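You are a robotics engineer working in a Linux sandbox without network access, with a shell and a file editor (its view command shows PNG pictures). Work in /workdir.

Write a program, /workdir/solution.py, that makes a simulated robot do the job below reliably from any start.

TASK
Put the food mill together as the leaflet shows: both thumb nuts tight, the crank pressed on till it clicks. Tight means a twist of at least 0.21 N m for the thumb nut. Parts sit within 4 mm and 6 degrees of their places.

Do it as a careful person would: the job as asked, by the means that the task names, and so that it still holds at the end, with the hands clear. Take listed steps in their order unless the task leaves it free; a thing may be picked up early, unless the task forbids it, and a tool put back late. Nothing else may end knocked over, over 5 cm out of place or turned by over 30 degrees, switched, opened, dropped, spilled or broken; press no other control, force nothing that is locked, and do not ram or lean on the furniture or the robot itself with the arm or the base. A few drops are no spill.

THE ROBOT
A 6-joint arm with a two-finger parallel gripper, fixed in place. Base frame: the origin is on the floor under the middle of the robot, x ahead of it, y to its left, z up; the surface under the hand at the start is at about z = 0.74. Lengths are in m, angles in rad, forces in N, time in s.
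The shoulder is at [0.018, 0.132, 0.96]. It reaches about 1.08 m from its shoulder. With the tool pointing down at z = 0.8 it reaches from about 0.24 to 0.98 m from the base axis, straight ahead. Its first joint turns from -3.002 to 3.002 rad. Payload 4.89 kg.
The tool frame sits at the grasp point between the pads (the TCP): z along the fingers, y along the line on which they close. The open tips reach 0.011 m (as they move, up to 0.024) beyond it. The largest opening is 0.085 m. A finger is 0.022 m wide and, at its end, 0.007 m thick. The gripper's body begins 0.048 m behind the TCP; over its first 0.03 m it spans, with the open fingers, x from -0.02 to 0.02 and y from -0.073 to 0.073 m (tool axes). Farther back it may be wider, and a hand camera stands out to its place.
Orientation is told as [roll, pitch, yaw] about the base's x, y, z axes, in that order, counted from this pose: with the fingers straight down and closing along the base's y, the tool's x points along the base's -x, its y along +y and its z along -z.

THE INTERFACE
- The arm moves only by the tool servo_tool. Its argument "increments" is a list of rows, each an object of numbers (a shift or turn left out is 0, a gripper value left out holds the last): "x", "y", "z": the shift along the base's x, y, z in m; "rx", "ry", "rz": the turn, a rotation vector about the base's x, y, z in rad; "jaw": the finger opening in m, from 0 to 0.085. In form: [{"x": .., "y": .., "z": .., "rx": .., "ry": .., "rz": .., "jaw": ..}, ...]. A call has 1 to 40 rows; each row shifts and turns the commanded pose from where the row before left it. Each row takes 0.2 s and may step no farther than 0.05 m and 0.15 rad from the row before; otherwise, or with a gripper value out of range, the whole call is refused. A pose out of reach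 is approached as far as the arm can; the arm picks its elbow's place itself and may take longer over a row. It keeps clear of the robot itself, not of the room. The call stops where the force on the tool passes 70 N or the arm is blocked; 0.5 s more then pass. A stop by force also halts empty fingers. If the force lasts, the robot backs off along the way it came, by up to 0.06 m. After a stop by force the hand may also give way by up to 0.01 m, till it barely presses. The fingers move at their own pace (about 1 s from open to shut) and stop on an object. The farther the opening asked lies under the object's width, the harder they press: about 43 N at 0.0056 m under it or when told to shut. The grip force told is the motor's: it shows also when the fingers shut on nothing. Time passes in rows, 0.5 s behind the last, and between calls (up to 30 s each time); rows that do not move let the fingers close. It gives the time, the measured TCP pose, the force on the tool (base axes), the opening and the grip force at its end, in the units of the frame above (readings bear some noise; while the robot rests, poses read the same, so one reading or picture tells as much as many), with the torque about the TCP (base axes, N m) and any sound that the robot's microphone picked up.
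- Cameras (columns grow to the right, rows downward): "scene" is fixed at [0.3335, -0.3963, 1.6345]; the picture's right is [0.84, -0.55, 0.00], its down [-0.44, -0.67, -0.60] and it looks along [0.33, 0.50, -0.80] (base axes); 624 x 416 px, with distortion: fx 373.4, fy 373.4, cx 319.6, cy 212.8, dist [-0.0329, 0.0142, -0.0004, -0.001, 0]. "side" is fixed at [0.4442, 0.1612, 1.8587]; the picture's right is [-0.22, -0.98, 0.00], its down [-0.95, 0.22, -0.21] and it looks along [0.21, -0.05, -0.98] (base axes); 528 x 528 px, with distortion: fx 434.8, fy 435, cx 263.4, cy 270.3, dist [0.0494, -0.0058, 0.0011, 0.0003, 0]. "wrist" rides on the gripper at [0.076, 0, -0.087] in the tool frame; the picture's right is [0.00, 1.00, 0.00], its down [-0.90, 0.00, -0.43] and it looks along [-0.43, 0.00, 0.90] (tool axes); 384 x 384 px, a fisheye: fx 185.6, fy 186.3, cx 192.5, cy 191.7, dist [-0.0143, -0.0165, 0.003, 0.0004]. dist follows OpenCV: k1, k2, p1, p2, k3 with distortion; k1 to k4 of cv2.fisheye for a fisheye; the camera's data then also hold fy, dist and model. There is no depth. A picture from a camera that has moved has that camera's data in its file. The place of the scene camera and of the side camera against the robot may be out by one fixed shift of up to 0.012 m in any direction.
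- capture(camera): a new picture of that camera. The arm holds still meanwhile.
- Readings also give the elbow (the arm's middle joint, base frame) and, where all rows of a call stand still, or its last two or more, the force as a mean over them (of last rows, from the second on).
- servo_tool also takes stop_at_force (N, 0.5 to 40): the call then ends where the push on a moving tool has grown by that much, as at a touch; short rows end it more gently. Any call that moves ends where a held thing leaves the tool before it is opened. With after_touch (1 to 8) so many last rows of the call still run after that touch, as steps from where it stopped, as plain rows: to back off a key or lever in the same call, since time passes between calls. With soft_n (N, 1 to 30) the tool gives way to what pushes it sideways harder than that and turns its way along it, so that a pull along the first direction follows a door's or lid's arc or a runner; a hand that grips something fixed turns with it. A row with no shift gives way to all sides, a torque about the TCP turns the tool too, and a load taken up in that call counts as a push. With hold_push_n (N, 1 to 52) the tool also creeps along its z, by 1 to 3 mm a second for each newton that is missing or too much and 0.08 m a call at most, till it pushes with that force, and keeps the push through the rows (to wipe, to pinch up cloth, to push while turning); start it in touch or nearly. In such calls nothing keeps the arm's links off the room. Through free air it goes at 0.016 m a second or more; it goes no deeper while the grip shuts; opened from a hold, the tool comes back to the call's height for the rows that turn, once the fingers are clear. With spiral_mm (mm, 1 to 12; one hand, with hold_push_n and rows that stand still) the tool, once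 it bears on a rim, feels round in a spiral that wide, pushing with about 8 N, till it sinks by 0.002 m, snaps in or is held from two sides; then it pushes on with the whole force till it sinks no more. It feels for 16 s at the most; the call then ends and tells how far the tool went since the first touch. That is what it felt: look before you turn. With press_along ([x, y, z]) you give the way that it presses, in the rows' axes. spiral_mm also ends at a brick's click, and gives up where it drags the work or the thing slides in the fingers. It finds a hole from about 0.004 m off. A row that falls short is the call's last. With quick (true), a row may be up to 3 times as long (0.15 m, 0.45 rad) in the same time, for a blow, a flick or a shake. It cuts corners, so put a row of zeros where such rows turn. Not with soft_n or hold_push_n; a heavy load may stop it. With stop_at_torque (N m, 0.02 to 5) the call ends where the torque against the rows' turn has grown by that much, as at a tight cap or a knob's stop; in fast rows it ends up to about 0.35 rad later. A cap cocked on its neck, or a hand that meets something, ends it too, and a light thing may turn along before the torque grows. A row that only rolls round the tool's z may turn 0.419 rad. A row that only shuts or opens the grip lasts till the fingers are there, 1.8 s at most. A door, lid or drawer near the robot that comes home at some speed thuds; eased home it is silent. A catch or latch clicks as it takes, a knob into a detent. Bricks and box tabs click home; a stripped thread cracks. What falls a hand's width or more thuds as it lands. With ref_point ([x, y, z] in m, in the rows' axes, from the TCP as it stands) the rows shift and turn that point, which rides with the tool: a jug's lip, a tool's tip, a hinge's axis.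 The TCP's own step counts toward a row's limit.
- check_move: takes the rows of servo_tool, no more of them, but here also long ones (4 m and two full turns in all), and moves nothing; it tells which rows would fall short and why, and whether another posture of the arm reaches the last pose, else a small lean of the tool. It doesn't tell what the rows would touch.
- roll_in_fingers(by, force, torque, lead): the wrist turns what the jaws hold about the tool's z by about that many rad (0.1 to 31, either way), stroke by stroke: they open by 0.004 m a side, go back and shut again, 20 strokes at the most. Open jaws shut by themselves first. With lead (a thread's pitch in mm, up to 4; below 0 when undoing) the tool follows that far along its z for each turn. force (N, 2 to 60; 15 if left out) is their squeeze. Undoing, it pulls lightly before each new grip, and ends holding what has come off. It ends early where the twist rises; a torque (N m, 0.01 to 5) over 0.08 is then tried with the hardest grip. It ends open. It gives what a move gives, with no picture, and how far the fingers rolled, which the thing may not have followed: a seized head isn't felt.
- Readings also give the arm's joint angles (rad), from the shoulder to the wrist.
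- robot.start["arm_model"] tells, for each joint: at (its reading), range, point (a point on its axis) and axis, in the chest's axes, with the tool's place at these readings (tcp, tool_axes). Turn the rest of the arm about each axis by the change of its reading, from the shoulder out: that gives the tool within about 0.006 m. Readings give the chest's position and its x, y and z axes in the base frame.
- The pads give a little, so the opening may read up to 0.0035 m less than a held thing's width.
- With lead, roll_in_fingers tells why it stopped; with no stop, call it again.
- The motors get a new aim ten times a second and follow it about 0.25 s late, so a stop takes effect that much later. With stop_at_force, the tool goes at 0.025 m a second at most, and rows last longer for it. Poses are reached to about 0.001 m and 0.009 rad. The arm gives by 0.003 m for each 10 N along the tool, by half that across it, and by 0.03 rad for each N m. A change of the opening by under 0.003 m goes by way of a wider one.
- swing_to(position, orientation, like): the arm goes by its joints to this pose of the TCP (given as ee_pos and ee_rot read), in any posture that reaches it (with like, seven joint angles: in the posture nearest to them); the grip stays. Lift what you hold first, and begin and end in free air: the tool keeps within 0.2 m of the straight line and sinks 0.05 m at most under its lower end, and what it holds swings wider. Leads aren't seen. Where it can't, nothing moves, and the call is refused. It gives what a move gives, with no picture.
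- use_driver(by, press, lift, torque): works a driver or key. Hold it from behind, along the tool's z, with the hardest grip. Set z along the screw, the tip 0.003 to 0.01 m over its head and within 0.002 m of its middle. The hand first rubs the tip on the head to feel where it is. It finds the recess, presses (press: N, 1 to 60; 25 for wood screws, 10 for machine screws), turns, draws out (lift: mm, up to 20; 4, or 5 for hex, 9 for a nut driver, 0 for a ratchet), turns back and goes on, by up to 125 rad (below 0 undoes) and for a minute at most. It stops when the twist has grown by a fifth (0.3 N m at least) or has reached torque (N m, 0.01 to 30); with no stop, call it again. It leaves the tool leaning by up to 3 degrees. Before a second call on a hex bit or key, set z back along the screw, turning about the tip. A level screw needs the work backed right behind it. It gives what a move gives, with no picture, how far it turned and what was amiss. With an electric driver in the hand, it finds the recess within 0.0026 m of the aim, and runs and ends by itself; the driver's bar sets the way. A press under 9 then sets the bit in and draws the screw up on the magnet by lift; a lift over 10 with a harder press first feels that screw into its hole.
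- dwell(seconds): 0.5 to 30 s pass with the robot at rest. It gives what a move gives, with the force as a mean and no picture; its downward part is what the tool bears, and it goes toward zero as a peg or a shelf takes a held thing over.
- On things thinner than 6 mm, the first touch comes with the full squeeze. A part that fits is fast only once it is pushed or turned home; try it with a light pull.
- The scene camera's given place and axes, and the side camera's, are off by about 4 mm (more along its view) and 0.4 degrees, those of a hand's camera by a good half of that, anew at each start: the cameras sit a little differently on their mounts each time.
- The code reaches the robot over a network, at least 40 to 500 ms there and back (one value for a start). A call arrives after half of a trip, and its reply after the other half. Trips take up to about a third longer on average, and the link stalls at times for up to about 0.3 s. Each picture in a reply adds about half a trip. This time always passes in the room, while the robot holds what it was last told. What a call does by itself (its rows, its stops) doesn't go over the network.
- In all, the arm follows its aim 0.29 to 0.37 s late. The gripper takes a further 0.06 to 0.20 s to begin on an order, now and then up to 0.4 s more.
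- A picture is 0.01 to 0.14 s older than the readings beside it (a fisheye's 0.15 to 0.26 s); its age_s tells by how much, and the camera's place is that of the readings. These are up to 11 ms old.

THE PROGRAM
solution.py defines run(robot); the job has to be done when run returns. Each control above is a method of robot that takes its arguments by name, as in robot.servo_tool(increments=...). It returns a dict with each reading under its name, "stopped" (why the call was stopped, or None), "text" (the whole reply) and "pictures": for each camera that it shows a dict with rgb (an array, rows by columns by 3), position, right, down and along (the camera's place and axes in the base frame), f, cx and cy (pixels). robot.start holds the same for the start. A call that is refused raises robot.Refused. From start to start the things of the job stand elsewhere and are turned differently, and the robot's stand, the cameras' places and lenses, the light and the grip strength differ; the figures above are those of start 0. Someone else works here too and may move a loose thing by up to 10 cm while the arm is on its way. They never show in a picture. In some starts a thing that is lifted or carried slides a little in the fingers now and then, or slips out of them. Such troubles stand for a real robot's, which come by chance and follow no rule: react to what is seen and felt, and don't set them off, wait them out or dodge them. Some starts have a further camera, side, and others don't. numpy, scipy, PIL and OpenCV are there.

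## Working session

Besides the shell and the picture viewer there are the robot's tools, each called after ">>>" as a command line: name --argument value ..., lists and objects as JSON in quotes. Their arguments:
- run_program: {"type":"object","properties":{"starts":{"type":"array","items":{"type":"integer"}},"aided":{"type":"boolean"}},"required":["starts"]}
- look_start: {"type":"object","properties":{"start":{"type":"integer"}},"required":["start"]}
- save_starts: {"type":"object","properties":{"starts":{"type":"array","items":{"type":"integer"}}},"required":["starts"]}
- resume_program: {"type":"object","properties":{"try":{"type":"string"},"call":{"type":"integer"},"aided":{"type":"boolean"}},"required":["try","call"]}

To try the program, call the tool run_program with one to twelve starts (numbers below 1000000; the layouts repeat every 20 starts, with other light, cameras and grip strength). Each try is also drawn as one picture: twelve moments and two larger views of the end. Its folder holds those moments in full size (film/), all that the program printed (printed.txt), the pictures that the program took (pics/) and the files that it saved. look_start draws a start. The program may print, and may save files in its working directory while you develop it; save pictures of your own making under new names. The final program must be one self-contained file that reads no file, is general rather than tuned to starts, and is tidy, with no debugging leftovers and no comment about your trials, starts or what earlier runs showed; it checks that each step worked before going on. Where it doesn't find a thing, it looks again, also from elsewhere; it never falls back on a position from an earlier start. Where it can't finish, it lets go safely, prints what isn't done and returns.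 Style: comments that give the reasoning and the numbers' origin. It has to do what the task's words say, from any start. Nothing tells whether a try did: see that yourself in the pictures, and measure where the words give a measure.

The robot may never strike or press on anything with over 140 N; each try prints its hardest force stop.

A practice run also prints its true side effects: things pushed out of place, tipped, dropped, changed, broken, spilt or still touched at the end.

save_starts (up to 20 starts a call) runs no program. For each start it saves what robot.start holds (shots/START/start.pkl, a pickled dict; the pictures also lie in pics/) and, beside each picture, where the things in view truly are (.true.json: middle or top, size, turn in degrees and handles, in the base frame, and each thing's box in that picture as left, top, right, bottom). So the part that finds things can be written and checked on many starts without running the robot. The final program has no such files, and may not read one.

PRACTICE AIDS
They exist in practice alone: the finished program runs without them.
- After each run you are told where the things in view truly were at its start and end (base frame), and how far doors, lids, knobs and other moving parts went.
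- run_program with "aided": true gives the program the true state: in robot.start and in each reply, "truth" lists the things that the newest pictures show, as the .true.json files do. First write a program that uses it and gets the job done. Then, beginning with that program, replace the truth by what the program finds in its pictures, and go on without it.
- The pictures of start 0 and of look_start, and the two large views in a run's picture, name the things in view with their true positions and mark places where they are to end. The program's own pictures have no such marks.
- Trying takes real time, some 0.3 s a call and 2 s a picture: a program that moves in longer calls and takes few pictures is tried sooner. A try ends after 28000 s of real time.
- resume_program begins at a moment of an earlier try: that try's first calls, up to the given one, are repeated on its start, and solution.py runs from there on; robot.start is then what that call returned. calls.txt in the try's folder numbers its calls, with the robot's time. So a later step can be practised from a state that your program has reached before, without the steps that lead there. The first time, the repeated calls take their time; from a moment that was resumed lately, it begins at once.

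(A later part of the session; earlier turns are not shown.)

```bash
cd /workdir/runs/; grep '^#' 012_start1/log.txt | tail -1 | cut -c1-600; grep -v '^#' 012_start7/log.txt | sed -n '11,200p' | cut -c1-170; for k in 2 9; do echo == $k; grep -E 'peck|down|PLACED|SETB' 012_start$k/log.txt | cut -c1-170; done
```

```text
#21 servo {'n': 15, 'd': [-388.8, -68.7, 7.0]} 64.4 [0.3662, 0.0029, 0.9529] F [0.2, 0.3, -0.4]  T [-0.01, 0.01, 0.03] w 0.0851 0.0 out of reach, approached as far as the arm can: row 12 (row 12: joint 6 at its end (1 is at the shoulder); short by 0.035 m and 0.14 rad)
  near stand [(0.53, [0.6773, 0.1514, 0.7334], 0), (0.53, [0.6773, 0.1513, 0.7332], 0)]
mount [-0.0014  0.0039 -0.0024] [-0.0017  0.0027 -0.0042] stand [0.6767 0.1509 0.7398] 0.7153541388936122
STATE 26
  near bowl [(0.8, [0.4552, 0.3819, 0.7486], 15), (0.8, [0.4547, 0.382, 0.7486], 14)]
  hover [0.4552 0.3819 0.7486] 14.8 0.76
  hover [0.4549 0.3817 0.7486] 14.4 0.74
  hold [-0.3 -0.9  0.8] [ 1.6  0.3 -0.4] agree 0.79
  hold [-0.4 -0.5 -0.2] [ 0.2 -0.2  0.1] agree 0.79
  mill [ 0.2 -0.8  0. ] -0.08 agree 0.61
  hold [ 0.  -0.2 -0.7] [ 0.1  0.3 -0. ] agree 0.82
  mill [0.3 0.4 0. ] 0.11 agree 0.55
STATE 44
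  peck [[-0.8, 0.7, -4.3]] True tip -0.00 [ 0.1 -0.5  0.6] [ 0.01 -0.01  0.01]
  down [-1.9  0.4 -0.2] [-0.1   0.04  0.6 ] [-0.06 -0.01 -0.05]
  mill [-0.3 -0.1  0. ] 0.02 agree 0.75
PLACED bowl [-0.  -2.3 14.6] 0.1 agree 0.83
STATE 60
  near hopper [(0.89, [0.7173, 0.4973, 0.75], 0), (0.89, [0.7173, 0.4973, 0.75], 0)]
  hover [0.7173 0.4973 0.75  ] 0.0 0.77
  hover [0.7172 0.4973 0.7498] 0.1 0.71
  hold [ 0.   0.7 -0.2] [-2.2 -0.1 -0.4] agree 0.72
  hold [ 0.2 -0.   0.3] [-0.   0.3 -0.1] agree 0.73
  mill [-1.1 -0.1  0. ] -0.06 agree 0.69
  hold [-0.4  0.1 -0.4] [-0.1 -0.   0. ] agree 0.75
  mill [ 0.1  0.5 -0. ] -0.02 agree 0.71
STATE 77
  peck [[0.7, -0.6, -12.5], [0.6, 0.1, -5.8]] True tip -0.03 [0.7 0.5 0.4] [-0.02 -0.05 -0.03]
  down [ 1.8 -0.6 13.4] [-0.24  0.35 -0.09] [ 0.08  0.1  -0.03]
  down [1.2 0.7 0.7] [-0.08  0.01  0.06] [0.09 0.14 0.01]
  mill [ 0.8 -0.6  0. ] 0.06 agree 0.73
PLACED hopper [ 0.9  0.4 70.5] 0.4 agree 0.80
STATE 96
  near sieve disc [(0.89, [0.4328, -0.0088, 0.7467], 8), (0.89, [0.4328, -0.0088, 0.7466], 8)]
  hover [ 0.4328 -0.0088  0.7466] 8.1 0.84
  hover [ 0.4328 -0.0087  0.7464] 8.2 0.79
  hold [ 0.1 -0.  -0.1] [-0.1  0.6 -0.1] agree 0.83
  hold [-0.2 -0.1  0.2] [ 0.1 -0.2 -0.3] agree 0.87
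  mill [-0.1 -0.1  0. ] -0.04 agree 0.59
  hold [-0.2 -0.1  0.1] [ 0.   0.2 -0.1] agree 0.86
  mill [ 0.3  0.3 -0. ] 0.13 agree 0.57
STATE 114
  peck [[-1.2, 0.3, -5.3]] True tip -0.00 [0.2 0.1 0.7] [ 0.05 -0.03 -0.02]
  down [ 0.4 -0.4  1.4] [-0.17  0.64  0.79] [ 0.   -0.04  0.01]
  mill [-0.9 -0.1 -0. ] 0.03 agree 0.74
PLACED sieve disc [-0.2  0.6 74.4] 0.2 agree 0.80
STATE 127
  near rotor [(0.75, [0.5616, -0.1442, 0.7506], 13), (0.75, [0.5617, -0.1442, 0.7506], 13)]
  hover [ 0.5617 -0.1443  0.7506] 12.7 0.72
  hover [ 0.5618 -0.1444  0.7506] 12.7 0.68
  hold [-0.3  0.1  0.4] [-0.1  0.   0.5] agree 0.72
  hold [ 0.1 -0.  -0.2] [0.4 0.3 0.2] agree 0.73
  mill [-0.  -0.4  0. ] -0.11 agree 0.48
  hold [-0.1 -0.1  0.1] [ 0.3 -0.1  0.1] agree 0.69
  mill [0.3 0.  0. ] -0.08 agree 0.41
STATE 145
  peck [[-0.0, 1.1, -4.5]] True tip 0.01 [ 0.8 -0.1  1.3] [ 0.02 -0.03  0.02]
  down [-0.1  0.3  2.3] [0.17 0.55 1.62] [ 0.01 -0.01 -0.03]
  mill [ 0.1  0.2 -0. ] 0.07 agree 0.67
PLACED rotor [ 0.6  0.2 79.4] 0.3 agree 0.72
STATE 160
  near bridge bar [(0.77, [0.7505, -0.1607, 0.7639], 2), (0.77, [0.7505, -0.1607, 0.7639], 2)]
  hover [ 0.7503 -0.1607  0.764 ] 1.5 0.86
  hover [ 0.7503 -0.1608  0.7641] 1.5 0.74
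  hold [-0.4 -0.1 -0. ] [-0.2  0.8  0.4] agree 0.69
  hold [ 0.3 -0.1 -0.4] [ 0.4 -0.7 -0.6] agree 0.81
  mill [-0.2 -0.4  0. ] -0.27 agree 0.37
  hold [-0.  -0.  -0.3] [ 0.4  0.3 -0.1] agree 0.79
  mill [0.3 0.3 0. ] 0.02 agree 0.41
STATE 177
  peck [[1.3, -0.6, -8.2], [0.7, -1.2, 0.6], [0.9, -1.2, 7.7]] True tip -0.07 [0.2 0.  0.6] [0.   0.07 0.05]
  down [ 1.6 -1.1 32.7] [0.   0.31 1.23] [-0.03  0.14 -0.03]
  down [ 0.9 -1.3 32.5] [1.24 1.1  1.78] [-0.01 -0.01 -0.03]
  down [ 0.1 -1.9 31.8] [ 0.11  0.47 -0.18] [0.03 0.02 0.01]
  down [ 0.2 -2.7 31.3] [ 1.45 -0.15 -0.59] [-0.03  0.   -0.03]
  down [ 0.3 -1.9 15.3] [ 2.58 -2.88 -1.16] [-0.02 -0.02  0.3 ]
  mill [-0.3  0.1 -0. ] 0.12 agree 0.52
PLACED bridge bar [ -0.4   1.  135.3] 0.4 agree 0.63
STATE 204
cpu 79.98342983500001
== 2
SETBACK the bowl is no longer there
  peck [[0.2, 1.9, -4.0]] True tip 0.03 [0.  0.1 0.7] [-0.06 -0.01 -0.07]
  down [-0.1  1.1 -0.5] [-0.3  -0.23 -0.05] [ 0.06  0.06 -0.01]
PLACED bowl [ 1.2 -0.4 13.8] 0.3 agree 0.75
  peck [[0.1, 0.0, -11.4], [0.0, 0.1, -5.3]] True tip -0.02 [ 0.3 -0.1 -0.2] [ 0.01 -0.01 -0.02]
  down [1.5 0.1 0.4] [0.08 0.11 0.16] [-0.12  0.03  0.01]
PLACED hopper [-1.3 -0.  69.6] 0.0 agree 0.86
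  peck [[-0.4, -1.0, -5.5]] True tip 0.01 [-1.2  0.4  0.6] [ 0.    0.05 -0.04]
  down [-0.9 -0.4  1.2] [-0.22 -0.21  0.21] [-0.02  0.02 -0.02]
PLACED sieve disc [ 0.9 -0.1 74.8] 0.4 agree 0.75
  peck [[-0.5, 0.4, -6.3]] True tip -0.04 [-0.1 -0.1 -1.4] [ 0.04 -0.01  0.04]
  down [-0.7  2.2  1.6] [-0.66 -0.22  1.26] [0.02 0.   0.  ]
PLACED rotor [ 1.7 -0.7 79.2] 0.5 agree 0.73
  peck [[0.5, 0.8, -7.6], [-0.3, 1.8, 1.5], [-0.4, 1.4, 7.8]] True tip 0.04 [ 0.2 -0.7  0.5] [-0.05  0.02  0.01]
  down [-0.9  1.2 32.6] [-0.02  0.    1.61] [ 0.04 -0.07 -0.04]
  down [-0.6  1.  32.6] [-0.38 -0.17  1.55] [ 0.04 -0.09 -0.01]
  down [-1.8  1.5 32.7] [0.11 0.07 1.6 ] [ 0.09 -0.06 -0.02]
  down [-1.3  1.7 32.5] [ 0.36 -0.2   1.35] [-0.04  0.05  0.01]
  down [-1.1  1.9 32.6] [-0.21  0.01  1.64] [ 0.07 -0.09 -0.02]
PLACED bridge bar [  1.2  -1.9 166.6] 0.9 agree 0.76
== 9
  peck [[1.0, -0.1, -1.8]] True tip -0.09 [-5.   0.3  1.4] [0.01 0.11 0.07]
  down [ 1.  -0.2  1.9] [ 3.15  0.64 -1.38] [-0.01  0.18  0.  ]
PLACED bowl [-0.5 -1.8 14. ] 0.4 agree 0.80
  peck [[-0.5, 0.1, -8.7], [-0.5, -0.8, -3.7]] False tip 0.02 [0.4 0.2 0.3] [-0.01  0.    0.  ]
  down [ 0.8 -0.6  1.1] [-0.05 -0.14  0.79] [-0.06 -0.08 -0.02]
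PLACED hopper [ 0.6 -0.8 69.9] 0.1 agree 0.90
  peck [[1.0, 0.4, -4.6]] True tip -0.03 [-1.4 -0.7 -2.2] [0.01 0.04 0.02]
  down [1.5 0.4 1.9] [ 0.15 -0.26 -0.01] [ 0.04 -0.04 -0.03]
PLACED sieve disc [ 1.  -0.1 74.5] 0.5 agree 0.74
  peck [[0.2, -0.1, -4.7]] True tip -0.10 [ 0.3  1.2 -0.1] [-0.05 -0.01  0.03]
  down [-0.8  0.3  1.5] [ 0.59 -0.02  1.13] [ 0.    0.03 -0.01]
PLACED rotor [ 0.7  0.4 78.7] 0.4 agree 0.76
  peck [[0.9, -0.3, -12.3], [1.0, -0.3, -3.3], [1.1, -0.2, 2.1]] True tip 0.09 [-0.2 -0.2 -0.2] [-0.09 -0.02  0.02]
  down [ 2.   0.3 18.4] [-0.88 -1.92 -1.26] [-0.3  -0.03 -0.05]
  down [ 1.5 -0.2 19.5] [ 0.01 -0.52 -3.95] [0.01 0.02 0.01]
  down [ 1.4 -0.1 19.4] [-0.11 -0.03 -3.91] [-0.01 -0.04  0.02]
  down [ 1.6  1.2 19.2] [-0.15 -0.2  -3.57] [0.01 0.   0.04]
  down [ 1.5  1.6 19.1] [ 0.87  2.07 -4.12] [-0.07  0.   -0.12]
PLACED bridge bar [  1.1   1.1 151.5] 8.9 agree 0.68
```

```bash
cd /workdir/runs/; grep -A12 'STATE 177' 012_start7/log.txt | cut -c1-330;  grep -B6 -A3 'peck' 012_start9/log.txt | tail -10 | cut -c1-250; grep STATE 012_start[29]/log.txt | tr '\n' ' '
```

```text
STATE 177
#178 servo {'n': 1, 'd': [-0.1, 0.7, -6.3]} 349.8 [0.6777, 0.1506, 0.9397] F [0.0, -0.3, -1.4]  T [0.0, -0.01, -0.02] w 0.028 20.6 
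#179 servo {'n': 1, 'd': [-1.3, 0.0, 0.8]} 350.7 [0.6763, 0.1507, 0.9406] F [0.3, -0.1, -2.6]  T [-0.01, -0.01, -0.01] w 0.028 19.7 
#180 servo {'stop_at_force': 1.5, 'after_touch': 1, 'n': 34, 'd': [0.0, 0.0, -23.5]} 355.8 [0.6747, 0.1509, 0.9295] F [0.1, -0.2, -1.2]  T [-0.01, 0.05, 0.04] w 0.028 20.5 a touch in row 18; it went on from row 34
  peck [[1.3, -0.6, -8.2], [0.7, -1.2, 0.6], [0.9, -1.2, 7.7]] True tip -0.07 [0.2 0.  0.6] [0.   0.07 0.05]
#181 servo {'n': 5, 'd': [0.1, 0.0, 0.0]} 357.5 [0.6755, 0.1507, 0.9293] F [0.1, -0.2, -1.7] [0.07, -0.29, -1.36] T [0.01, 0.01, -0.02] w 0.028 19.8 
#182 servo {'stop_at_force': 3, 'n': 35, 'd': [0.0, 0.0, -40.9]} 359.1 [0.6748, 0.1507, 0.9261] F [0.6, -0.4, -0.2]  T [0.02, -0.06, -0.03] w 0.028 20.4 stopped in row 5: the force on the tool changed by as much as was asked; the commanded pose now lies on the row's line, as far along as the tool got
#183 servo {'n': 2, 'd': [0.0, 0.0, 0.0]} 360.2 [0.6748, 0.1508, 0.9261] F [0.0, -0.2, 1.7] [0.07, 0.02, -0.13] T [-0.03, 0.14, -0.03] w 0.028 20.0 
  down [ 1.6 -1.1 32.7] [0.   0.31 1.23] [-0.03  0.14 -0.03]
#184 servo {'n': 1, 'd': [0.0, 0.6, 1.0]} 361.1 [0.6754, 0.1515, 0.9266] F [0.2, 0.5, -1.1]  T [0.03, 0.0, -0.01] w 0.028 19.9 
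#185 servo {'stop_at_force': 3, 'n': 32, 'd': [0.0, 0.0, -38.2]} 362.6 [0.6756, 0.1516, 0.926] F [-0.2, -0.3, 0.4]  T [0.0, 0.06, -0.01] w 0.028 20.2 stopped in row 4: the force on the tool changed by as much as was asked; the commanded pose now lies on the row's line, as far along as the tool got
#186 servo {'n': 2, 'd': [0.0, 0.0, 0.0]} 363.8 [0.6754, 0.1511, 0.9259] F [2.1, 1.1, 1.7] [1.31, 0.81, 0.42] T [-0.01, -0.01, -0.03] w 0.028 20.5 
  down [ 0.9 -1.3 32.5] [1.24 1.1  1.78] [-0.01 -0.01 -0.03]
  hold [ 0.2 -0.1 -0.2] [-0.2  0.1 -0.1] agree 0.71
  mill [-0.2 -0.1 -0. ] 0.02 agree 0.42
STATE 174
#175 servo {'n': 1, 'd': [-0.1, 0.7, -6.2]} 384.0 [0.6304, 0.138, 0.94] F [-0.5, -1.1, -0.5]  T [0.0, -0.03, -0.02] w 0.028 40.0 
#176 servo {'n': 1, 'd': [-0.5, 1.8, -0.1]} 385.1 [0.6296, 0.1404, 0.9399] F [-0.6, -0.3, -1.1]  T [0.02, -0.04, 0.0] w 0.028 40.0 
#177 servo {'stop_at_force': 1.5, 'after_touch': 1, 'n': 33, 'd': [0.0, 0.0, -22.8]} 391.5 [0.63, 0.1411, 0.9246] F [0.1, -0.3, -1.2]  T [-0.08, 0.0, 0.01] w 0.028 40.2 a touch in row 23; it went on from row 33
  peck [[0.9, -0.3, -12.3], [1.0, -0.3, -3.3], [1.1, -0.2, 2.1]] True tip 0.09 [-0.2 -0.2 -0.2] [-0.09 -0.02  0.02]
#178 servo {'n': 5, 'd': [0.0, -0.2, 0.0]} 393.4 [0.6296, 0.1413, 0.9256] F [0.3, 0.9, 2.6] [0.04, 0.13, 2.3] T [-0.31, -0.04, 0.01] w 0.028 40.0 
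#179 servo {'stop_at_force': 3, 'n': 32, 'd': [0.0, 0.0, -37.4]} 397.2 [0.6292, 0.1416, 0.9116] F [0.2, -0.1, 0.8]  T [-0.3, -0.03, 0.0] w 0.028 40.1 stopped in row 15: the force on the tool changed by as much as was asked; the commanded pose now lie
#180 servo {'n': 2, 'd': [0.0, 0.0, 0.0]} 398.5 [0.6295, 0.1417, 0.9116] F [-0.9, -2.6, 0.9] [-0.84, -1.79, 1.04] T [-0.3, -0.03, -0.05] w 0.028 40.4 
012_start2/log.txt:STATE 27 012_start2/log.txt:STATE 60 012_start2/log.txt:STATE 76 012_start2/log.txt:STATE 94 012_start2/log.txt:STATE 110 012_start2/log.txt:STATE 127 012_start2/log.txt:STATE 143 012_start2/log.txt:STATE 161 012_start2/log.txt:STATE 177 012_start2/log.txt:STATE 195 012_start2/log.txt:STATE 224 012_start9/log.txt:STATE 27 012_start9/log.txt:STATE 45 012_start9/log.txt:STATE 61 012_start9/log.txt:STATE 78 012_start9/log.txt:STATE 94 012_start9/log.txt:STATE 111 012_start9/log.txt:STATE 125 012_start9/log.txt:STATE 143 012_start9/log.txt:STATE 156 012_start9/log.txt:STATE 174 012_start9/log.txt:STATE 201 
```

```bash
cd /workdir; ls; wc -l src/*.py dev/*.py; cat src/00_head.py src/10_shape.py
```

```text
__pycache__
dev
pics
runs
shots
solution.py
src
start0
v
    82 src/00_head.py
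   170 src/10_shape.py
   147 src/20_parts.py
   315 src/30_view.py
   146 src/50_arm.py
   231 src/60_bench.py
   180 src/70_hands.py
    34 dev/ba.py
    43 dev/base0.py
    57 dev/cam0.py
    14 dev/e1.py
    16 dev/e2.py
    27 dev/e3.py
    23 dev/e4.py
    22 dev/e5.py
    14 dev/e6.py
   117 dev/e7.py
    38 dev/e8.py
    27 dev/env.py
    10 dev/f1.py
     9 dev/f2.py
    11 dev/f3.py
    31 dev/gt.py
    10 dev/m1.py
    10 dev/m2.py
    17 dev/m3.py
    82 dev/meas.py
    68 dev/pb.py
    10 dev/pb2.py
    46 dev/pb3.py
    46 dev/spy.py
    20 dev/t1.py
    12 dev/t2.py
  2085 total
"""Puts the food mill together in the leaflet's order.

Every part has a small solid model. It is found by matching the model's outline
and colours in pictures of the hand camera, gripped, measured again in the
fingers, set in its place by touch, and then checked by sight and by feel.

Poses are 4 x 4 matrices in the base frame. Units are m, rad, N and s, except
in the models, which are drawn in mm.
"""
import itertools

import cv2
import numpy as np
from scipy import ndimage
from scipy.spatial import cKDTree
from scipy.spatial.transform import Rotation

MM = 0.001
DEG = np.pi / 180
X, Y, Z = np.eye(3)


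# ---------------------------------------------------------------- geometry

def turn(vector):
    return cv2.Rodrigues(np.asarray(vector, float))[0]


def turn_vector(rotation):
    return Rotation.from_matrix(rotation).as_rotvec()


def unit(v):
    v = np.asarray(v, float)
    return v / (np.linalg.norm(v, axis=-1, keepdims=True) + 1e-12)


def norm(v):
    return np.linalg.norm(v, axis=-1)


def angle_between(a, b):
    return np.arctan2(norm(np.cross(a, b)), np.dot(a, b))


def swing(a, b):
    """The shortest rotation that takes direction a to direction b."""
    return turn(unit(np.cross(a, b)) * angle_between(a, b))


def pose(position=(0, 0, 0), rotation=np.eye(3)):
    matrix = np.eye(4)
    matrix[:3, :3], matrix[:3, 3] = rotation, position
    return matrix


def spin(vector):
    return pose(rotation=turn(vector))


def inverse(matrix):
    return pose(-matrix[:3, :3].T @ matrix[:3, 3], matrix[:3, :3].T)


def apply(matrix, points):
    return np.asarray(points) @ matrix[:3, :3].T + matrix[:3, 3]


def raised(matrix, height):
    return pose(Z * height) @ matrix


def heading(v):
    return np.arctan2(v[1], v[0])


def tilt_of(matrix):
    return angle_between(matrix[:3, 2], Z)


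FINGERS_DOWN = turn(Y * np.pi)


# ------------------------------------------------------------------ models

STEEL, BLACK, RED, CREAM, WOOD, ANY = range(6)
SKETCH_EDGES, SKETCH_SPOTS = 48, 16


def lathe(profile, paint, sides=32, x=0.0, y=0.0):
    """A turned piece; (radius, height) runs anticlockwise round its section."""
    angles = (np.arange(sides) + 0.5) * 2 * np.pi / sides
    rings = [np.c_[x + r * np.cos(angles), y + r * np.sin(angles), np.full(sides, z)]
             for r, z in profile]
    return np.array(rings), paint


def cylinder(radius, low, high, paint, **where):
    return lathe([(0, low), (radius, low), (radius, high), (0, high)], paint, **where)


def hole(radius, low, high, paint, x):
    """The two edges of a drilled hole; the plate round it stays solid."""
    lip = radius + 0.01
    return lathe([(lip, high), (radius, high), (radius, low), (lip, low)], paint, 16, x)


def block(xs, ys, zs, paint):
    corners = np.array([(xs[0], ys[0]), (xs[1], ys[0]), (xs[1], ys[1]), (xs[0], ys[1])], float)
    middle = np.tile(corners.mean(0), (4, 1))
    layers = [(middle, zs[0]), (corners, zs[0]), (corners, zs[1]), (middle, zs[1])]
    return np.array([np.c_[ring, np.full(4, z)] for ring, z in layers]), paint


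def spread(weights, count):
    """Picks count items evenly by weight; gives their indices and the fraction into each."""
    total = np.cumsum(weights)
    marks = (np.arange(count) + 0.5) / count * total[-1]
    index = np.searchsorted(total, marks)
    return index, 1 - (total[index] - marks) / weights[index]


class Shape:
    """A solid of pieces, each a stack of closed rings, that tells how it looks from a point."""

    def __init__(self, pieces):
        self.pieces = pieces
        quads, paints, edges, sides = [], [], [], []
        for rings, paint in pieces:
            ring = rings * MM
            ahead = np.roll(ring, -1, 1)
            quad = np.stack([ring[:-1], ahead[:-1], ahead[1:], ring[1:]], 2)
            face = len(paints) + np.arange(quad.shape[0] * quad.shape[1]).reshape(quad.shape[:2])
            quads.append(quad.reshape(-1, 4, 3))
            paints += [paint] * face.size
            edges += [np.stack([ring[1:-1], ahead[1:-1]], 2), np.stack([ring[:-1], ring[1:]], 2)]
            sides += [np.stack([face[:-1], face[1:]], 2), np.stack([np.roll(face, 1, 1), face], 2)]
        quads = np.concatenate(quads)
        self.edges = np.concatenate([e.reshape(-1, 2, 3) for e in edges])
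        self.sides = np.concatenate([s.reshape(-1, 2) for s in sides])
        self.middles = quads.mean(1)
        self.normals = unit(np.cross(quads[:, 2] - quads[:, 0], quads[:, 3] - quads[:, 1]))
        self.sharp = self.normals[self.sides].prod(1).sum(1) < np.cos(55 * DEG)

        triangles = np.concatenate([quads[:, [0, 1, 2]], quads[:, [0, 2, 3]]])
        area = norm(np.cross(triangles[:, 1] - triangles[:, 0], triangles[:, 2] - triangles[:, 0])) / 2
        self.triangles = triangles[area > 3e-8]
        # About one point to each 3 mm square: fine enough for clearances of a few mm.
        index, _ = spread(area, int(np.clip(area.sum() / (3 * MM) ** 2, 400, 6000)))
        shares = np.random.default_rng(0).dirichlet(np.ones(3), len(index))
        self.skin = np.einsum('nk,nkd->nd', shares, triangles[index])
        self.skin_normals = self.normals[index % len(quads)]
        self.skin_paints = np.array(paints)[index % len(quads)]

        self.corners = np.unique(quads.reshape(-1, 3).round(5), axis=0)
        self.centre = (self.corners.min(0) + self.corners.max(0)) / 2
        self.radius = norm(self.corners - self.centre).max()
        self.sketches = {}

    def unhidden(self, points, eye):
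        """Which points no face covers. A face must be 0.8 mm nearer, so that none hides its own edge."""
        a, b, c = np.moveaxis(self.triangles - eye, 1, 0)
        duals = np.stack([np.cross(b, c), np.cross(c, a), np.cross(a, b)])
        volume = (a * duals[0]).sum(1)
        front = volume < -1e-13
        duals = (duals[:, front] / volume[front, None]).astype(np.float32)
        rays = (points - eye - 0.8 * MM * unit(points - eye)).astype(np.float32)
        u, v, w = duals @ rays.T
        return ~((np.minimum(np.minimum(u, v), w) > -1e-4) & (u + v + w > 1)).any(0)

    def outline(self, eye, count):
        """Points and directions on the silhouette and the sharp edges that show from eye."""
        facing = (((eye - self.middles) * self.normals).sum(1) > 0)[self.sides]
        edges = self.edges[(facing[:, 0] != facing[:, 1]) | (self.sharp & facing.any(1))]
        along = edges[:, 1] - edges[:, 0]
        rays = edges.mean(1) - eye
        index, share = spread(norm(np.cross(along, rays)) / norm(rays) ** 2, count)
        points = edges[index, 0] + share[:, None] * along[index]
        shown = self.unhidden(points, eye)
        return points[shown], unit(along[index[shown]])

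    def surface(self, eye, count):
        """Points that show from eye, with their paints."""
        frontal = (unit(eye - self.skin) * self.skin_normals).sum(1)
        index, _ = spread(np.maximum(frontal - 0.2, 0), count)
        index = index[self.unhidden(self.skin[index], eye)]
        return self.skin[index], self.skin_paints[index]

    def sketch(self, direction):
        """A coarse look from a direction of whole numbers: rows of point, edge direction, paint."""
        if direction not in self.sketches:
            eye = self.centre + max(0.27, 2 * self.radius) * unit(np.add(direction, (0.01, 0.02, 0.03)))
            points, along = self.outline(eye, 2 * SKETCH_EDGES)
            spots, paints = self.surface(eye, 2 * SKETCH_SPOTS)
            edges = np.c_[points, along, np.zeros(len(points))]
            spots = np.c_[spots, np.zeros_like(spots), paints]
            self.sketches[direction] = np.vstack([edges[spread(np.ones(len(edges)), SKETCH_EDGES)[0]],
                                                  spots[spread(np.ones(len(spots)), SKETCH_SPOTS)[0]]])
        return self.sketches[direction]


def joined(placed):
    """One shape out of (shape, pose) pairs."""
    return Shape([(apply(at, rings * MM) / MM, paint)
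                  for shape, at in placed for rings, paint in shape.pieces])


def tip_reach(opening):
    """How far the finger tips lie beyond the TCP.

    They swing on links 57.5 mm long, which gives the stated 11 mm open and 24 mm shut.
    """
    return np.sqrt(0.0575 ** 2 - (opening / 2 - 0.0057) ** 2) - 0.033


def hand_boxes(opening):
    """The hand as boxes (low and high corner, tool frame): the two pads come first."""
    half, tip = opening / 2, tip_reach(opening)
    finger = np.array([
        [(-0.011, half, tip - 0.038), (0.011, half + 0.0075, tip)],                  # pad
        [(-0.008, half + 0.007, tip - 0.04), (0.008, half + 0.0135, tip - 0.005)],   # its backing
        [(-0.019, half + 0.002, tip - 0.06), (0.019, half + 0.018, tip - 0.038)],    # knuckle
        [(-0.014, half + 0.012, tip - 0.075), (0.014, half + 0.034, tip - 0.043)],   # outer link
        [(-0.02, half / 2 + 0.002, -0.08), (0.02, half / 2 + 0.022, tip - 0.055)],   # inner link
        [(-0.014, 0.02, -0.095), (0.014, 0.062 + 0.26 * half, tip - 0.07)]])         # drive link
    body = np.array([
        [(-0.021, -0.04, -0.09), (0.021, 0.04, -0.063)],      # palm
        [(-0.041, -0.041, -0.3), (0.041, 0.041, -0.09)],      # flange and wrist
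        [(-0.063, -0.017, -0.135), (-0.03, 0.017, -0.088)],   # box opposite the camera
        [(0.03, -0.017, -0.135), (0.1, 0.017, -0.079)]])      # camera and its bracket
    pairs = np.stack([finger, np.sort(finger * (1, -1, 1), axis=1)], 1).reshape(-1, 2, 3)
    return np.concatenate([pairs, body])


class PadEdges:
    """The edges of the pads' dark facings, 1 mm thick, that the hand camera sees (tool frame)."""

    def __init__(self, opening):
        corners = np.array([(-11, 0, -25), (-11, 0, 0), (-11, 0, 0), (11, 0, 0), (11, 1, 0), (11, 1, -30)]) * MM
        corners += (0, opening / 2 + 0.2 * MM, tip_reach(opening) - 0.7 * MM)
        self.edges = np.vstack([corners, corners * (1, -1, 1)]).reshape(-1, 2, 3)

    def outline(self, _eye, count):
        along = self.edges[:, 1] - self.edges[:, 0]
        index, share = spread(norm(along), count)
        return self.edges[index, 0] + (0.1 + 0.8 * share[:, None]) * along[index], unit(along[index])


def box_corners(boxes):
    picks = np.array(list(itertools.product((0, 1), repeat=3)))
    return boxes[:, picks, np.arange(3)]
```

```bash
cd /workdir; cat src/20_parts.py src/50_arm.py
```

```text
# The sizes are measured on close pictures of the parts. Rounded edges are drawn
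# sharp, half a millimetre inside, which is where they show. Each origin is the
# middle of the part's underside.
POST_X, STUD_TOP, RING_TOP, BOSS_TOP, SHAFT_TOP, EAR_HEIGHT = 90, 166, 17.5, 18, 99, 61


def stand_pieces():
    pieces = [block((-114.5, 114.5), (-74.6, 74.6), (2, 13), RED),
              lathe([(42.4, 14), (42.4, RING_TOP), (38.5, RING_TOP), (38.5, 14), (38.49, 14)], RED, 48)]
    for x in (-POST_X, POST_X):
        pieces += [lathe([(13.6, 13), (8.9, 26), (8.9, 130), (0, 130)], RED, 24, x),
                   lathe([(3.9, 130), (3.9, 164.5), (2.4, STUD_TOP), (0, STUD_TOP)], STEEL, 16, x)]
    return pieces


def bowl_pieces():
    return [lathe([(0, 0), (34.1, 0), (36.5, 7.5), (43.3, 12), (50.6, 17.7), (55.3, 24.2), (58.3, 36),
                   (60.5, 47), (62.4, 50.4), (58.4, 51.7), (56.5, 46), (54.6, 36), (52, 25),
                   (41, 14), (30, 8), (0, 8)], CREAM, 40)]


def hopper_pieces():
    pieces = [lathe([(40.1, 3), (40.1, 0), (49.7, 0), (49.7, 11.3), (66.6, 64.8), (66.4, 65.4), (65.8, 65.8),
                     (65.1, 65.8), (64.3, 65.4), (63.9, 64.8), (47.5, 11.3), (47.5, 3.9), (40.1, 3.9), (40.1, 3)],
                    ANY, 48)]
    for side in (-1, 1):
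        pieces += [block(sorted((side * 66, side * 104.5)), (-13.6, 13.6), (EAR_HEIGHT, 65.2), STEEL),
                   hole(5.2, EAR_HEIGHT, 65.2, STEEL, side * POST_X)]
    return pieces


def disc_pieces():
    return [cylinder(44.5, 0, 2.8, STEEL, sides=48),
            lathe([(10.01, 2.8), (10, 2.8), (10, BOSS_TOP), (4.5, BOSS_TOP), (4.5, 2.8)], BLACK, 24)]


def rotor_pieces():
    pieces = [lathe([(0, 0), (4, 0), (4, 13), (11.8, 13), (11.8, 26), (5, 26), (5, 97.2),
                     (3.4, SHAFT_TOP), (0, SHAFT_TOP)], STEEL, 24)]
    for start in (0, 180):
        # A blade climbs 22.8 mm over 150 degrees; its end rings shrink to a point to close it.
        shares = np.r_[0, np.linspace(0, 1, 6), 1]
        rings = np.array([[turn(Z * (start + 150 * s) * DEG) @ (r, 0, 0.8 + 22.8 * s + h)
                           for r, h in ((12, 0), (12, 1.5), (41.1, 1.5), (41.1, 0))] for s in shares])
        rings[0], rings[-1] = rings[0].mean(0), rings[-1].mean(0)
        pieces.append((rings, STEEL))
    return pieces


def bar_pieces():
    return [block((-104.6, 104.6), (-13.6, 13.6), (0.5, 9.7), RED), hole(6.1, 0.5, 9.7, RED, 0),
            hole(5, 0.5, 9.7, RED, -POST_X), hole(5, 0.5, 9.7, RED, POST_X)]


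def nut_pieces():
    return [lathe([(4.7, 5), (14.1, 5), (14.1, 17), (4.7, 17), (4.7, 5)], BLACK, 10),
            lathe([(4.7, 5), (4.7, 0), (9.5, 0), (9.5, 5)], BLACK, 10)]


def crank_pieces():
    return [lathe([(5.5, 15), (5.5, 0), (10.9, 0), (10.9, 22.8), (0, 22.8)], STEEL, 24),
            block((8, 65.4), (-6.3, 6.3), (17, 20.9), STEEL),
            lathe([(7.2, 20.9), (11.9, 45), (10.7, 51.5), (8.7, 55.4), (0, 55.8)], WOOD, 24, 58)]


def leaflet_pieces():
    """A card 420 mm wide that leans back by 28 degrees, to a height of 265 mm."""
    rings, paint = block((0, 1.5), (-210, 210), (0, 300), CREAM)
    return [(rings @ turn(Y * 28 * DEG).T, paint)]


class Grasp:
    """A way to hold a part: where the finger tips end (mm), where they point and along what they close."""

    def __init__(self, tips, pointing, closing, width, play, cost=0.0):
        self.width, self.opening, self.cost = width * MM, (width + 2 * play) * MM, cost
        self.tips = np.multiply(tips, MM)
        self.hand = pose(self.tips - pointing * tip_reach(self.width),
                         np.column_stack([np.cross(closing, pointing), closing, pointing]))


def rim_grasps(radius, height, slope, width, bearings):
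    """One finger inside a flaring wall and one outside, both along the wall."""
    return [Grasp(turn(Z * bearing * DEG) @ (radius, 0, height), -frame[:, 2], side * frame[:, 0], width, 11)
            for bearing in bearings for side in (-1, 1)
            for frame in [turn(Z * bearing * DEG) @ turn(Y * slope * DEG)]]


def pinch_grasps(middle, depth, width, bearings, leans, play=8, cost=0.0):
    """Across an upright piece, the tips depth beyond its middle; the hand may lean about the closing line."""
    grasps = []
    for bearing, lean in itertools.product(bearings, leans):
        closing = turn(Z * bearing * DEG) @ X
        pointing = turn(closing * lean * DEG) @ -Z
        # A leaning finger, 22 mm wide, is drawn back so that its corner goes no lower.
        short = min(11 * abs(np.sin(lean * DEG)), max(depth - 3, 0))
        grasps.append(Grasp(middle + pointing * (depth - short), pointing, closing, width, play, cost + abs(lean) / 15))
    return grasps


def lying(*poses):
    """Rotations of a part from (lean, bearing of its low side, number of headings)."""
    return np.array([turn(Z * 2 * np.pi * k / count) @ turn(turn(Z * bearing * DEG) @ Y * lean * DEG)
                     for lean, bearing, count in poses for k in range(count)])


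class Kind:
    """A kind of part: its model, how it may lie (usual, or fallen over) and how to hold it.

    fold tells how often its model looks the same in a full turn; 0 stands for round.
    """

    def __init__(self, name, pieces, fold, usual, fallen=(), grasps=()):
        self.name, self.shape, self.fold, self.grasps = name, Shape(pieces), fold, grasps
        self.usual, self.anyhow = lying(*usual), lying(*usual, *fallen)

    def odds(self, at):
        """A part is taken to have fallen over only where that matches clearly better."""
        return 1.0 if abs(np.arccos(self.usual[:, 2, 2]) - tilt_of(at)).min() < 15 * DEG else 0.85


LEANS = (0, -15, 15, -30, 30, -45, 45, -60, 60, -90, 90, -120, 120, -150, 150)
STAND = Kind('stand', stand_pieces(), 2, [(0, 0, 45)])
LEAFLET = Kind('leaflet', leaflet_pieces(), 1, [(0, 0, 144)])
BOWL = Kind('bowl', bowl_pieces(), 0, [(0, 0, 1), (8, 0, 8), (15, 0, 15)], [(30, 0, 24)],
            rim_grasps(55.5, 32, 12, 5.5, range(0, 360, 20)))
HOPPER = Kind('hopper', hopper_pieces(), 2, [(0, 0, 45), (10, 0, 48), (10, 90, 48)],
              [(lean, b, 48) for lean in (25, 72) for b in (30, 90, 150)],
              # With an ear right under the camera, both ears' holes can be seen.
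              [grasp for grasp in rim_grasps(58.3, 42, 17.5, 3.7, [ear + b for ear in (0, 180) for b in (-45, -35, 35, 45)])
               if grasp.hand[0, 0] * grasp.tips[0] > 0])
DISC = Kind('sieve disc', disc_pieces(), 0, [(0, 0, 1), (10, 0, 8), (22, 0, 15)], [(156, 0, 24)],
            pinch_grasps((0, 0, 11.5), 6, 20, range(0, 360, 20), LEANS[:5]))
ROTOR = Kind('rotor', rotor_pieces(), 2, [(0, 0, 23), (13, 60, 24), (13, 90, 25), (13, 120, 24)],
             [(lean, b, 36) for lean in (35, 112) for b in range(0, 180, 30)],
             pinch_grasps((0, 0, 80), 16, 10, range(0, 360, 20), LEANS[:9], 11))
BAR = Kind('bridge bar', bar_pieces(), 2, [(0, 0, 45)], [(90, 90, 45), (8, 0, 72)],
           pinch_grasps((0, 0, 5), 8, 28, (-90, 90), LEANS[:5])
           + pinch_grasps((0, 0, 5), 3, 28, (-90, 90), (0,), cost=1))
NUT = Kind('thumb nut', nut_pieces(), 10, [(0, 0, 4), (20, 0, 8), (47, 0, 12), (90, 0, 24)], [(135, 0, 20), (180, 0, 4)],
           pinch_grasps((0, 0, 11), 5, 26.6, range(0, 360, 36), LEANS, 6))
CRANK = Kind('crank', crank_pieces(), 1, [(3, 0, 48), (16, 0, 48), (27, 0, 48), (81, 88, 48), (81, -88, 48)],
             [(lean, b, 24) for lean in (45, 75, 105, 135, 165) for b in range(0, 360, 45)],
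             pinch_grasps((0, 0, 13), 9, 22, (-90, 90), LEANS[:7], 7)
             + pinch_grasps((58, 0, 44), 7, 24, range(0, 360, 20), LEANS, 7, cost=10))


# ------------------------------------------------------------------ moving

class Setback(Exception):
    """A step did not work out as it was tried."""


ROW_KEYS = ('x', 'y', 'z', 'rx', 'ry', 'rz')
OPEN = 0.085


def between(a, b, share):
    rotation = turn(share * turn_vector(b[:3, :3] @ a[:3, :3].T)) @ a[:3, :3]
    return pose(a[:3, 3] + share * (b[:3, 3] - a[:3, 3]), rotation)


def gap(a, b):
    """The distance and the angle between two poses."""
    return norm(b[:3, 3] - a[:3, 3]), norm(turn_vector(b[:3, :3] @ a[:3, :3].T))


def straight(a, b, step=0.04):
    """The poses of a straight move, one to a row (whose limits are 0.05 m and 0.15 rad)."""
    distance, angle = gap(a, b)
    count = int(max(1, np.ceil(distance / step), np.ceil(angle / min(0.14, 14 * step))))
    return [between(a, b, (k + 1) / count) for k in range(count)]


class Arm:
    """Keeps the commanded pose (aim) beside the measured one (pose), and knows the arm's reach."""

    def __init__(self, robot):
        self.robot = robot
        start, model = robot.start, robot.start['arm_model']
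        chest = pose(start['chest position'], np.transpose(start['chest axes']))
        self.joints = [k for k, axis in enumerate(model['axis']) if norm(axis) > 0.5]
        self.axes = unit(np.array(model['axis'])[self.joints]) @ chest[:3, :3].T
        self.points = apply(chest, np.array(model['point'])[self.joints])
        self.zero = np.array(model['at'])[self.joints]
        self.limits = np.array(model['range'])[self.joints]
        self.tool = chest @ pose(model['tcp'], Rotation.from_matrix(np.transpose(model['tool_axes'])).as_matrix())
        self.base = self.points[0] * (1, 1, 0)
        self.mount = np.eye(4)
        self.read(start)
        self.aim = self.pose

    def read(self, reply):
        self.reply = reply
        self.pose = pose(reply['ee_pos'], Rotation.from_euler('xyz', reply['ee_rot']).as_matrix() @ FINGERS_DOWN)
        self.angles = np.array(reply['joint angles'])[self.joints]
        self.force, self.torque = np.array(reply.get('mean force', reply['wrist_force'])), np.array(reply['ft_torque'])
        self.opening, self.squeeze = reply['grip_width'], reply['grasp_force']
        return reply

    def forward(self, angles):
        """The tool's pose at these joint angles, and the joints' axes and points."""
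        frame, axes, points = np.eye(4), [], []
        for axis, point, angle in zip(self.axes, self.points, angles - self.zero):
            axes.append(frame[:3, :3] @ axis)
            points.append(apply(frame, point))
            rotation = turn(axis * angle)
            frame = frame @ pose(point - rotation @ point, rotation)
        return frame @ self.tool, np.array(axes), np.array(points)

    def solve(self, target):
        """The joint angles (elbow up) that reach a pose well inside the joints' ranges, or None."""
        angles = self.zero.copy()
        angles[0] += heading(target[:3, 3] - self.base) - heading(self.tool[:3, 3] - self.base)
        for _ in range(25):
            # The last joint only rolls the tool, so the first five are solved for its place and axis.
            tool, axes, points = self.forward(angles)
            miss = np.r_[target[:3, 3] - tool[:3, 3], 0.3 * (target[:3, 2] - tool[:3, 2])]
            if norm(miss) < 3e-4:
                break
            slope = np.c_[np.cross(axes, tool[:3, 3] - points), 0.3 * np.cross(axes, tool[:3, 2])][:5]
            step = np.linalg.solve(slope @ slope.T + 1e-5 * np.eye(5), slope @ miss)
            angles[:5] += step / max(1, abs(step).max() / 0.4)
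        else:
            return None
        roll = angles[5] + heading(tool[:3, :3].T @ target[:3, 0])
        angles[5] = (roll + np.pi) % (2 * np.pi) - np.pi
        # A nearly straight elbow or wrist moves the tool poorly in one direction.
        spare = np.array([0.05, 0.05, 0.2, 0.05, 0.05, 0.06])
        inside = (angles > self.limits[:, 0] + spare) & (angles < self.limits[:, 1] - spare)
        return angles if inside.all() and abs(np.sin(angles[4])) > 0.3 else None

    def outward(self, position):
        return unit((position - self.base) * (1, 1, 0))

    def upright(self, position, yaw=0.0):
        """Fingers straight down; at a yaw of 0 the camera is on the robot's side."""
        return pose(position, turn(Z * (heading(self.outward(position)) + yaw)) @ FINGERS_DOWN)

    def sweep(self, a, b):
        """Like straight, but the tool rolls the way round that the last joint allows."""
        lean = turn_vector(swing(a[:3, 2], b[:3, 2]))
        roll = heading((turn(lean) @ a[:3, :3]).T @ b[:3, 0])
        first, last = (self.solve(end) for end in (a, b))
        if last is not None:
            first = self.angles if first is None else first
            wanted = last[5] - first[5] - (last[0] - first[0])
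            roll += 2 * np.pi * np.round((wanted - roll) / (2 * np.pi))
        count = int(max(1, np.ceil(gap(a, b)[0] / 0.04), np.ceil(np.hypot(norm(lean), roll) / 0.14)))
        return [pose(a[:3, 3] + s * (b[:3, 3] - a[:3, 3]), turn(s * lean) @ a[:3, :3] @ turn(Z * s * roll))
                for s in np.arange(1, count + 1) / count]

    def follow(self, poses, jaw=None, rest=0, **options):
        """Runs through the poses, then stands for rest rows. Tells whether it got to the end."""
        rows = []
        for target in list(poses):
            # Rounded here, so that the aim kept is the very one that the robot adds up.
            step = np.r_[target[:3, 3] - self.aim[:3, 3],
                         turn_vector(target[:3, :3] @ self.aim[:3, :3].T)].round(4)
            self.aim = pose(self.aim[:3, 3] + step[:3], turn(step[3:]) @ self.aim[:3, :3])
            rows.append(dict(zip(ROW_KEYS, step.tolist())))
        rows += [{'z': 0.0} for _ in range(rest)]
        if jaw is not None:
            rows[0]['jaw'] = float(np.clip(jaw, 0, OPEN))
        for first in range(0, len(rows), 40):
            reply = self.read(self.robot.servo_tool(increments=rows[first:first + 40], **options))
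            if reply['stopped'] or 'short' in reply['text']:
                self.aim = self.pose
                return False
        return True

    def move(self, target, step=0.04, **options):
        return self.follow(straight(self.aim, target, step), **options)

    def settle(self, target, points):
        """Goes to a pose so that the points (tool frame) are within 0.35 mm of their places, seen from above.

        The joints stick within a millimetre, so what is missing is added to the aim.
        """
        self.move(target, 0.01)
        for _ in range(3):
            if norm((apply(target, points) - apply(self.pose, points))[:, :2]).max() < 0.35 * MM:
                break
            self.move(between(self.pose, target, 0.8) @ inverse(self.pose) @ self.aim)

    def grip(self, opening, rest=2):
        self.follow([], jaw=opening, rest=rest)

    def look(self, camera='wrist'):
        picture = self.robot.capture(camera=camera)['pictures'][camera]
        return View(picture, self.mount, self.pose, self.opening) if camera == 'wrist' else View(picture)
```

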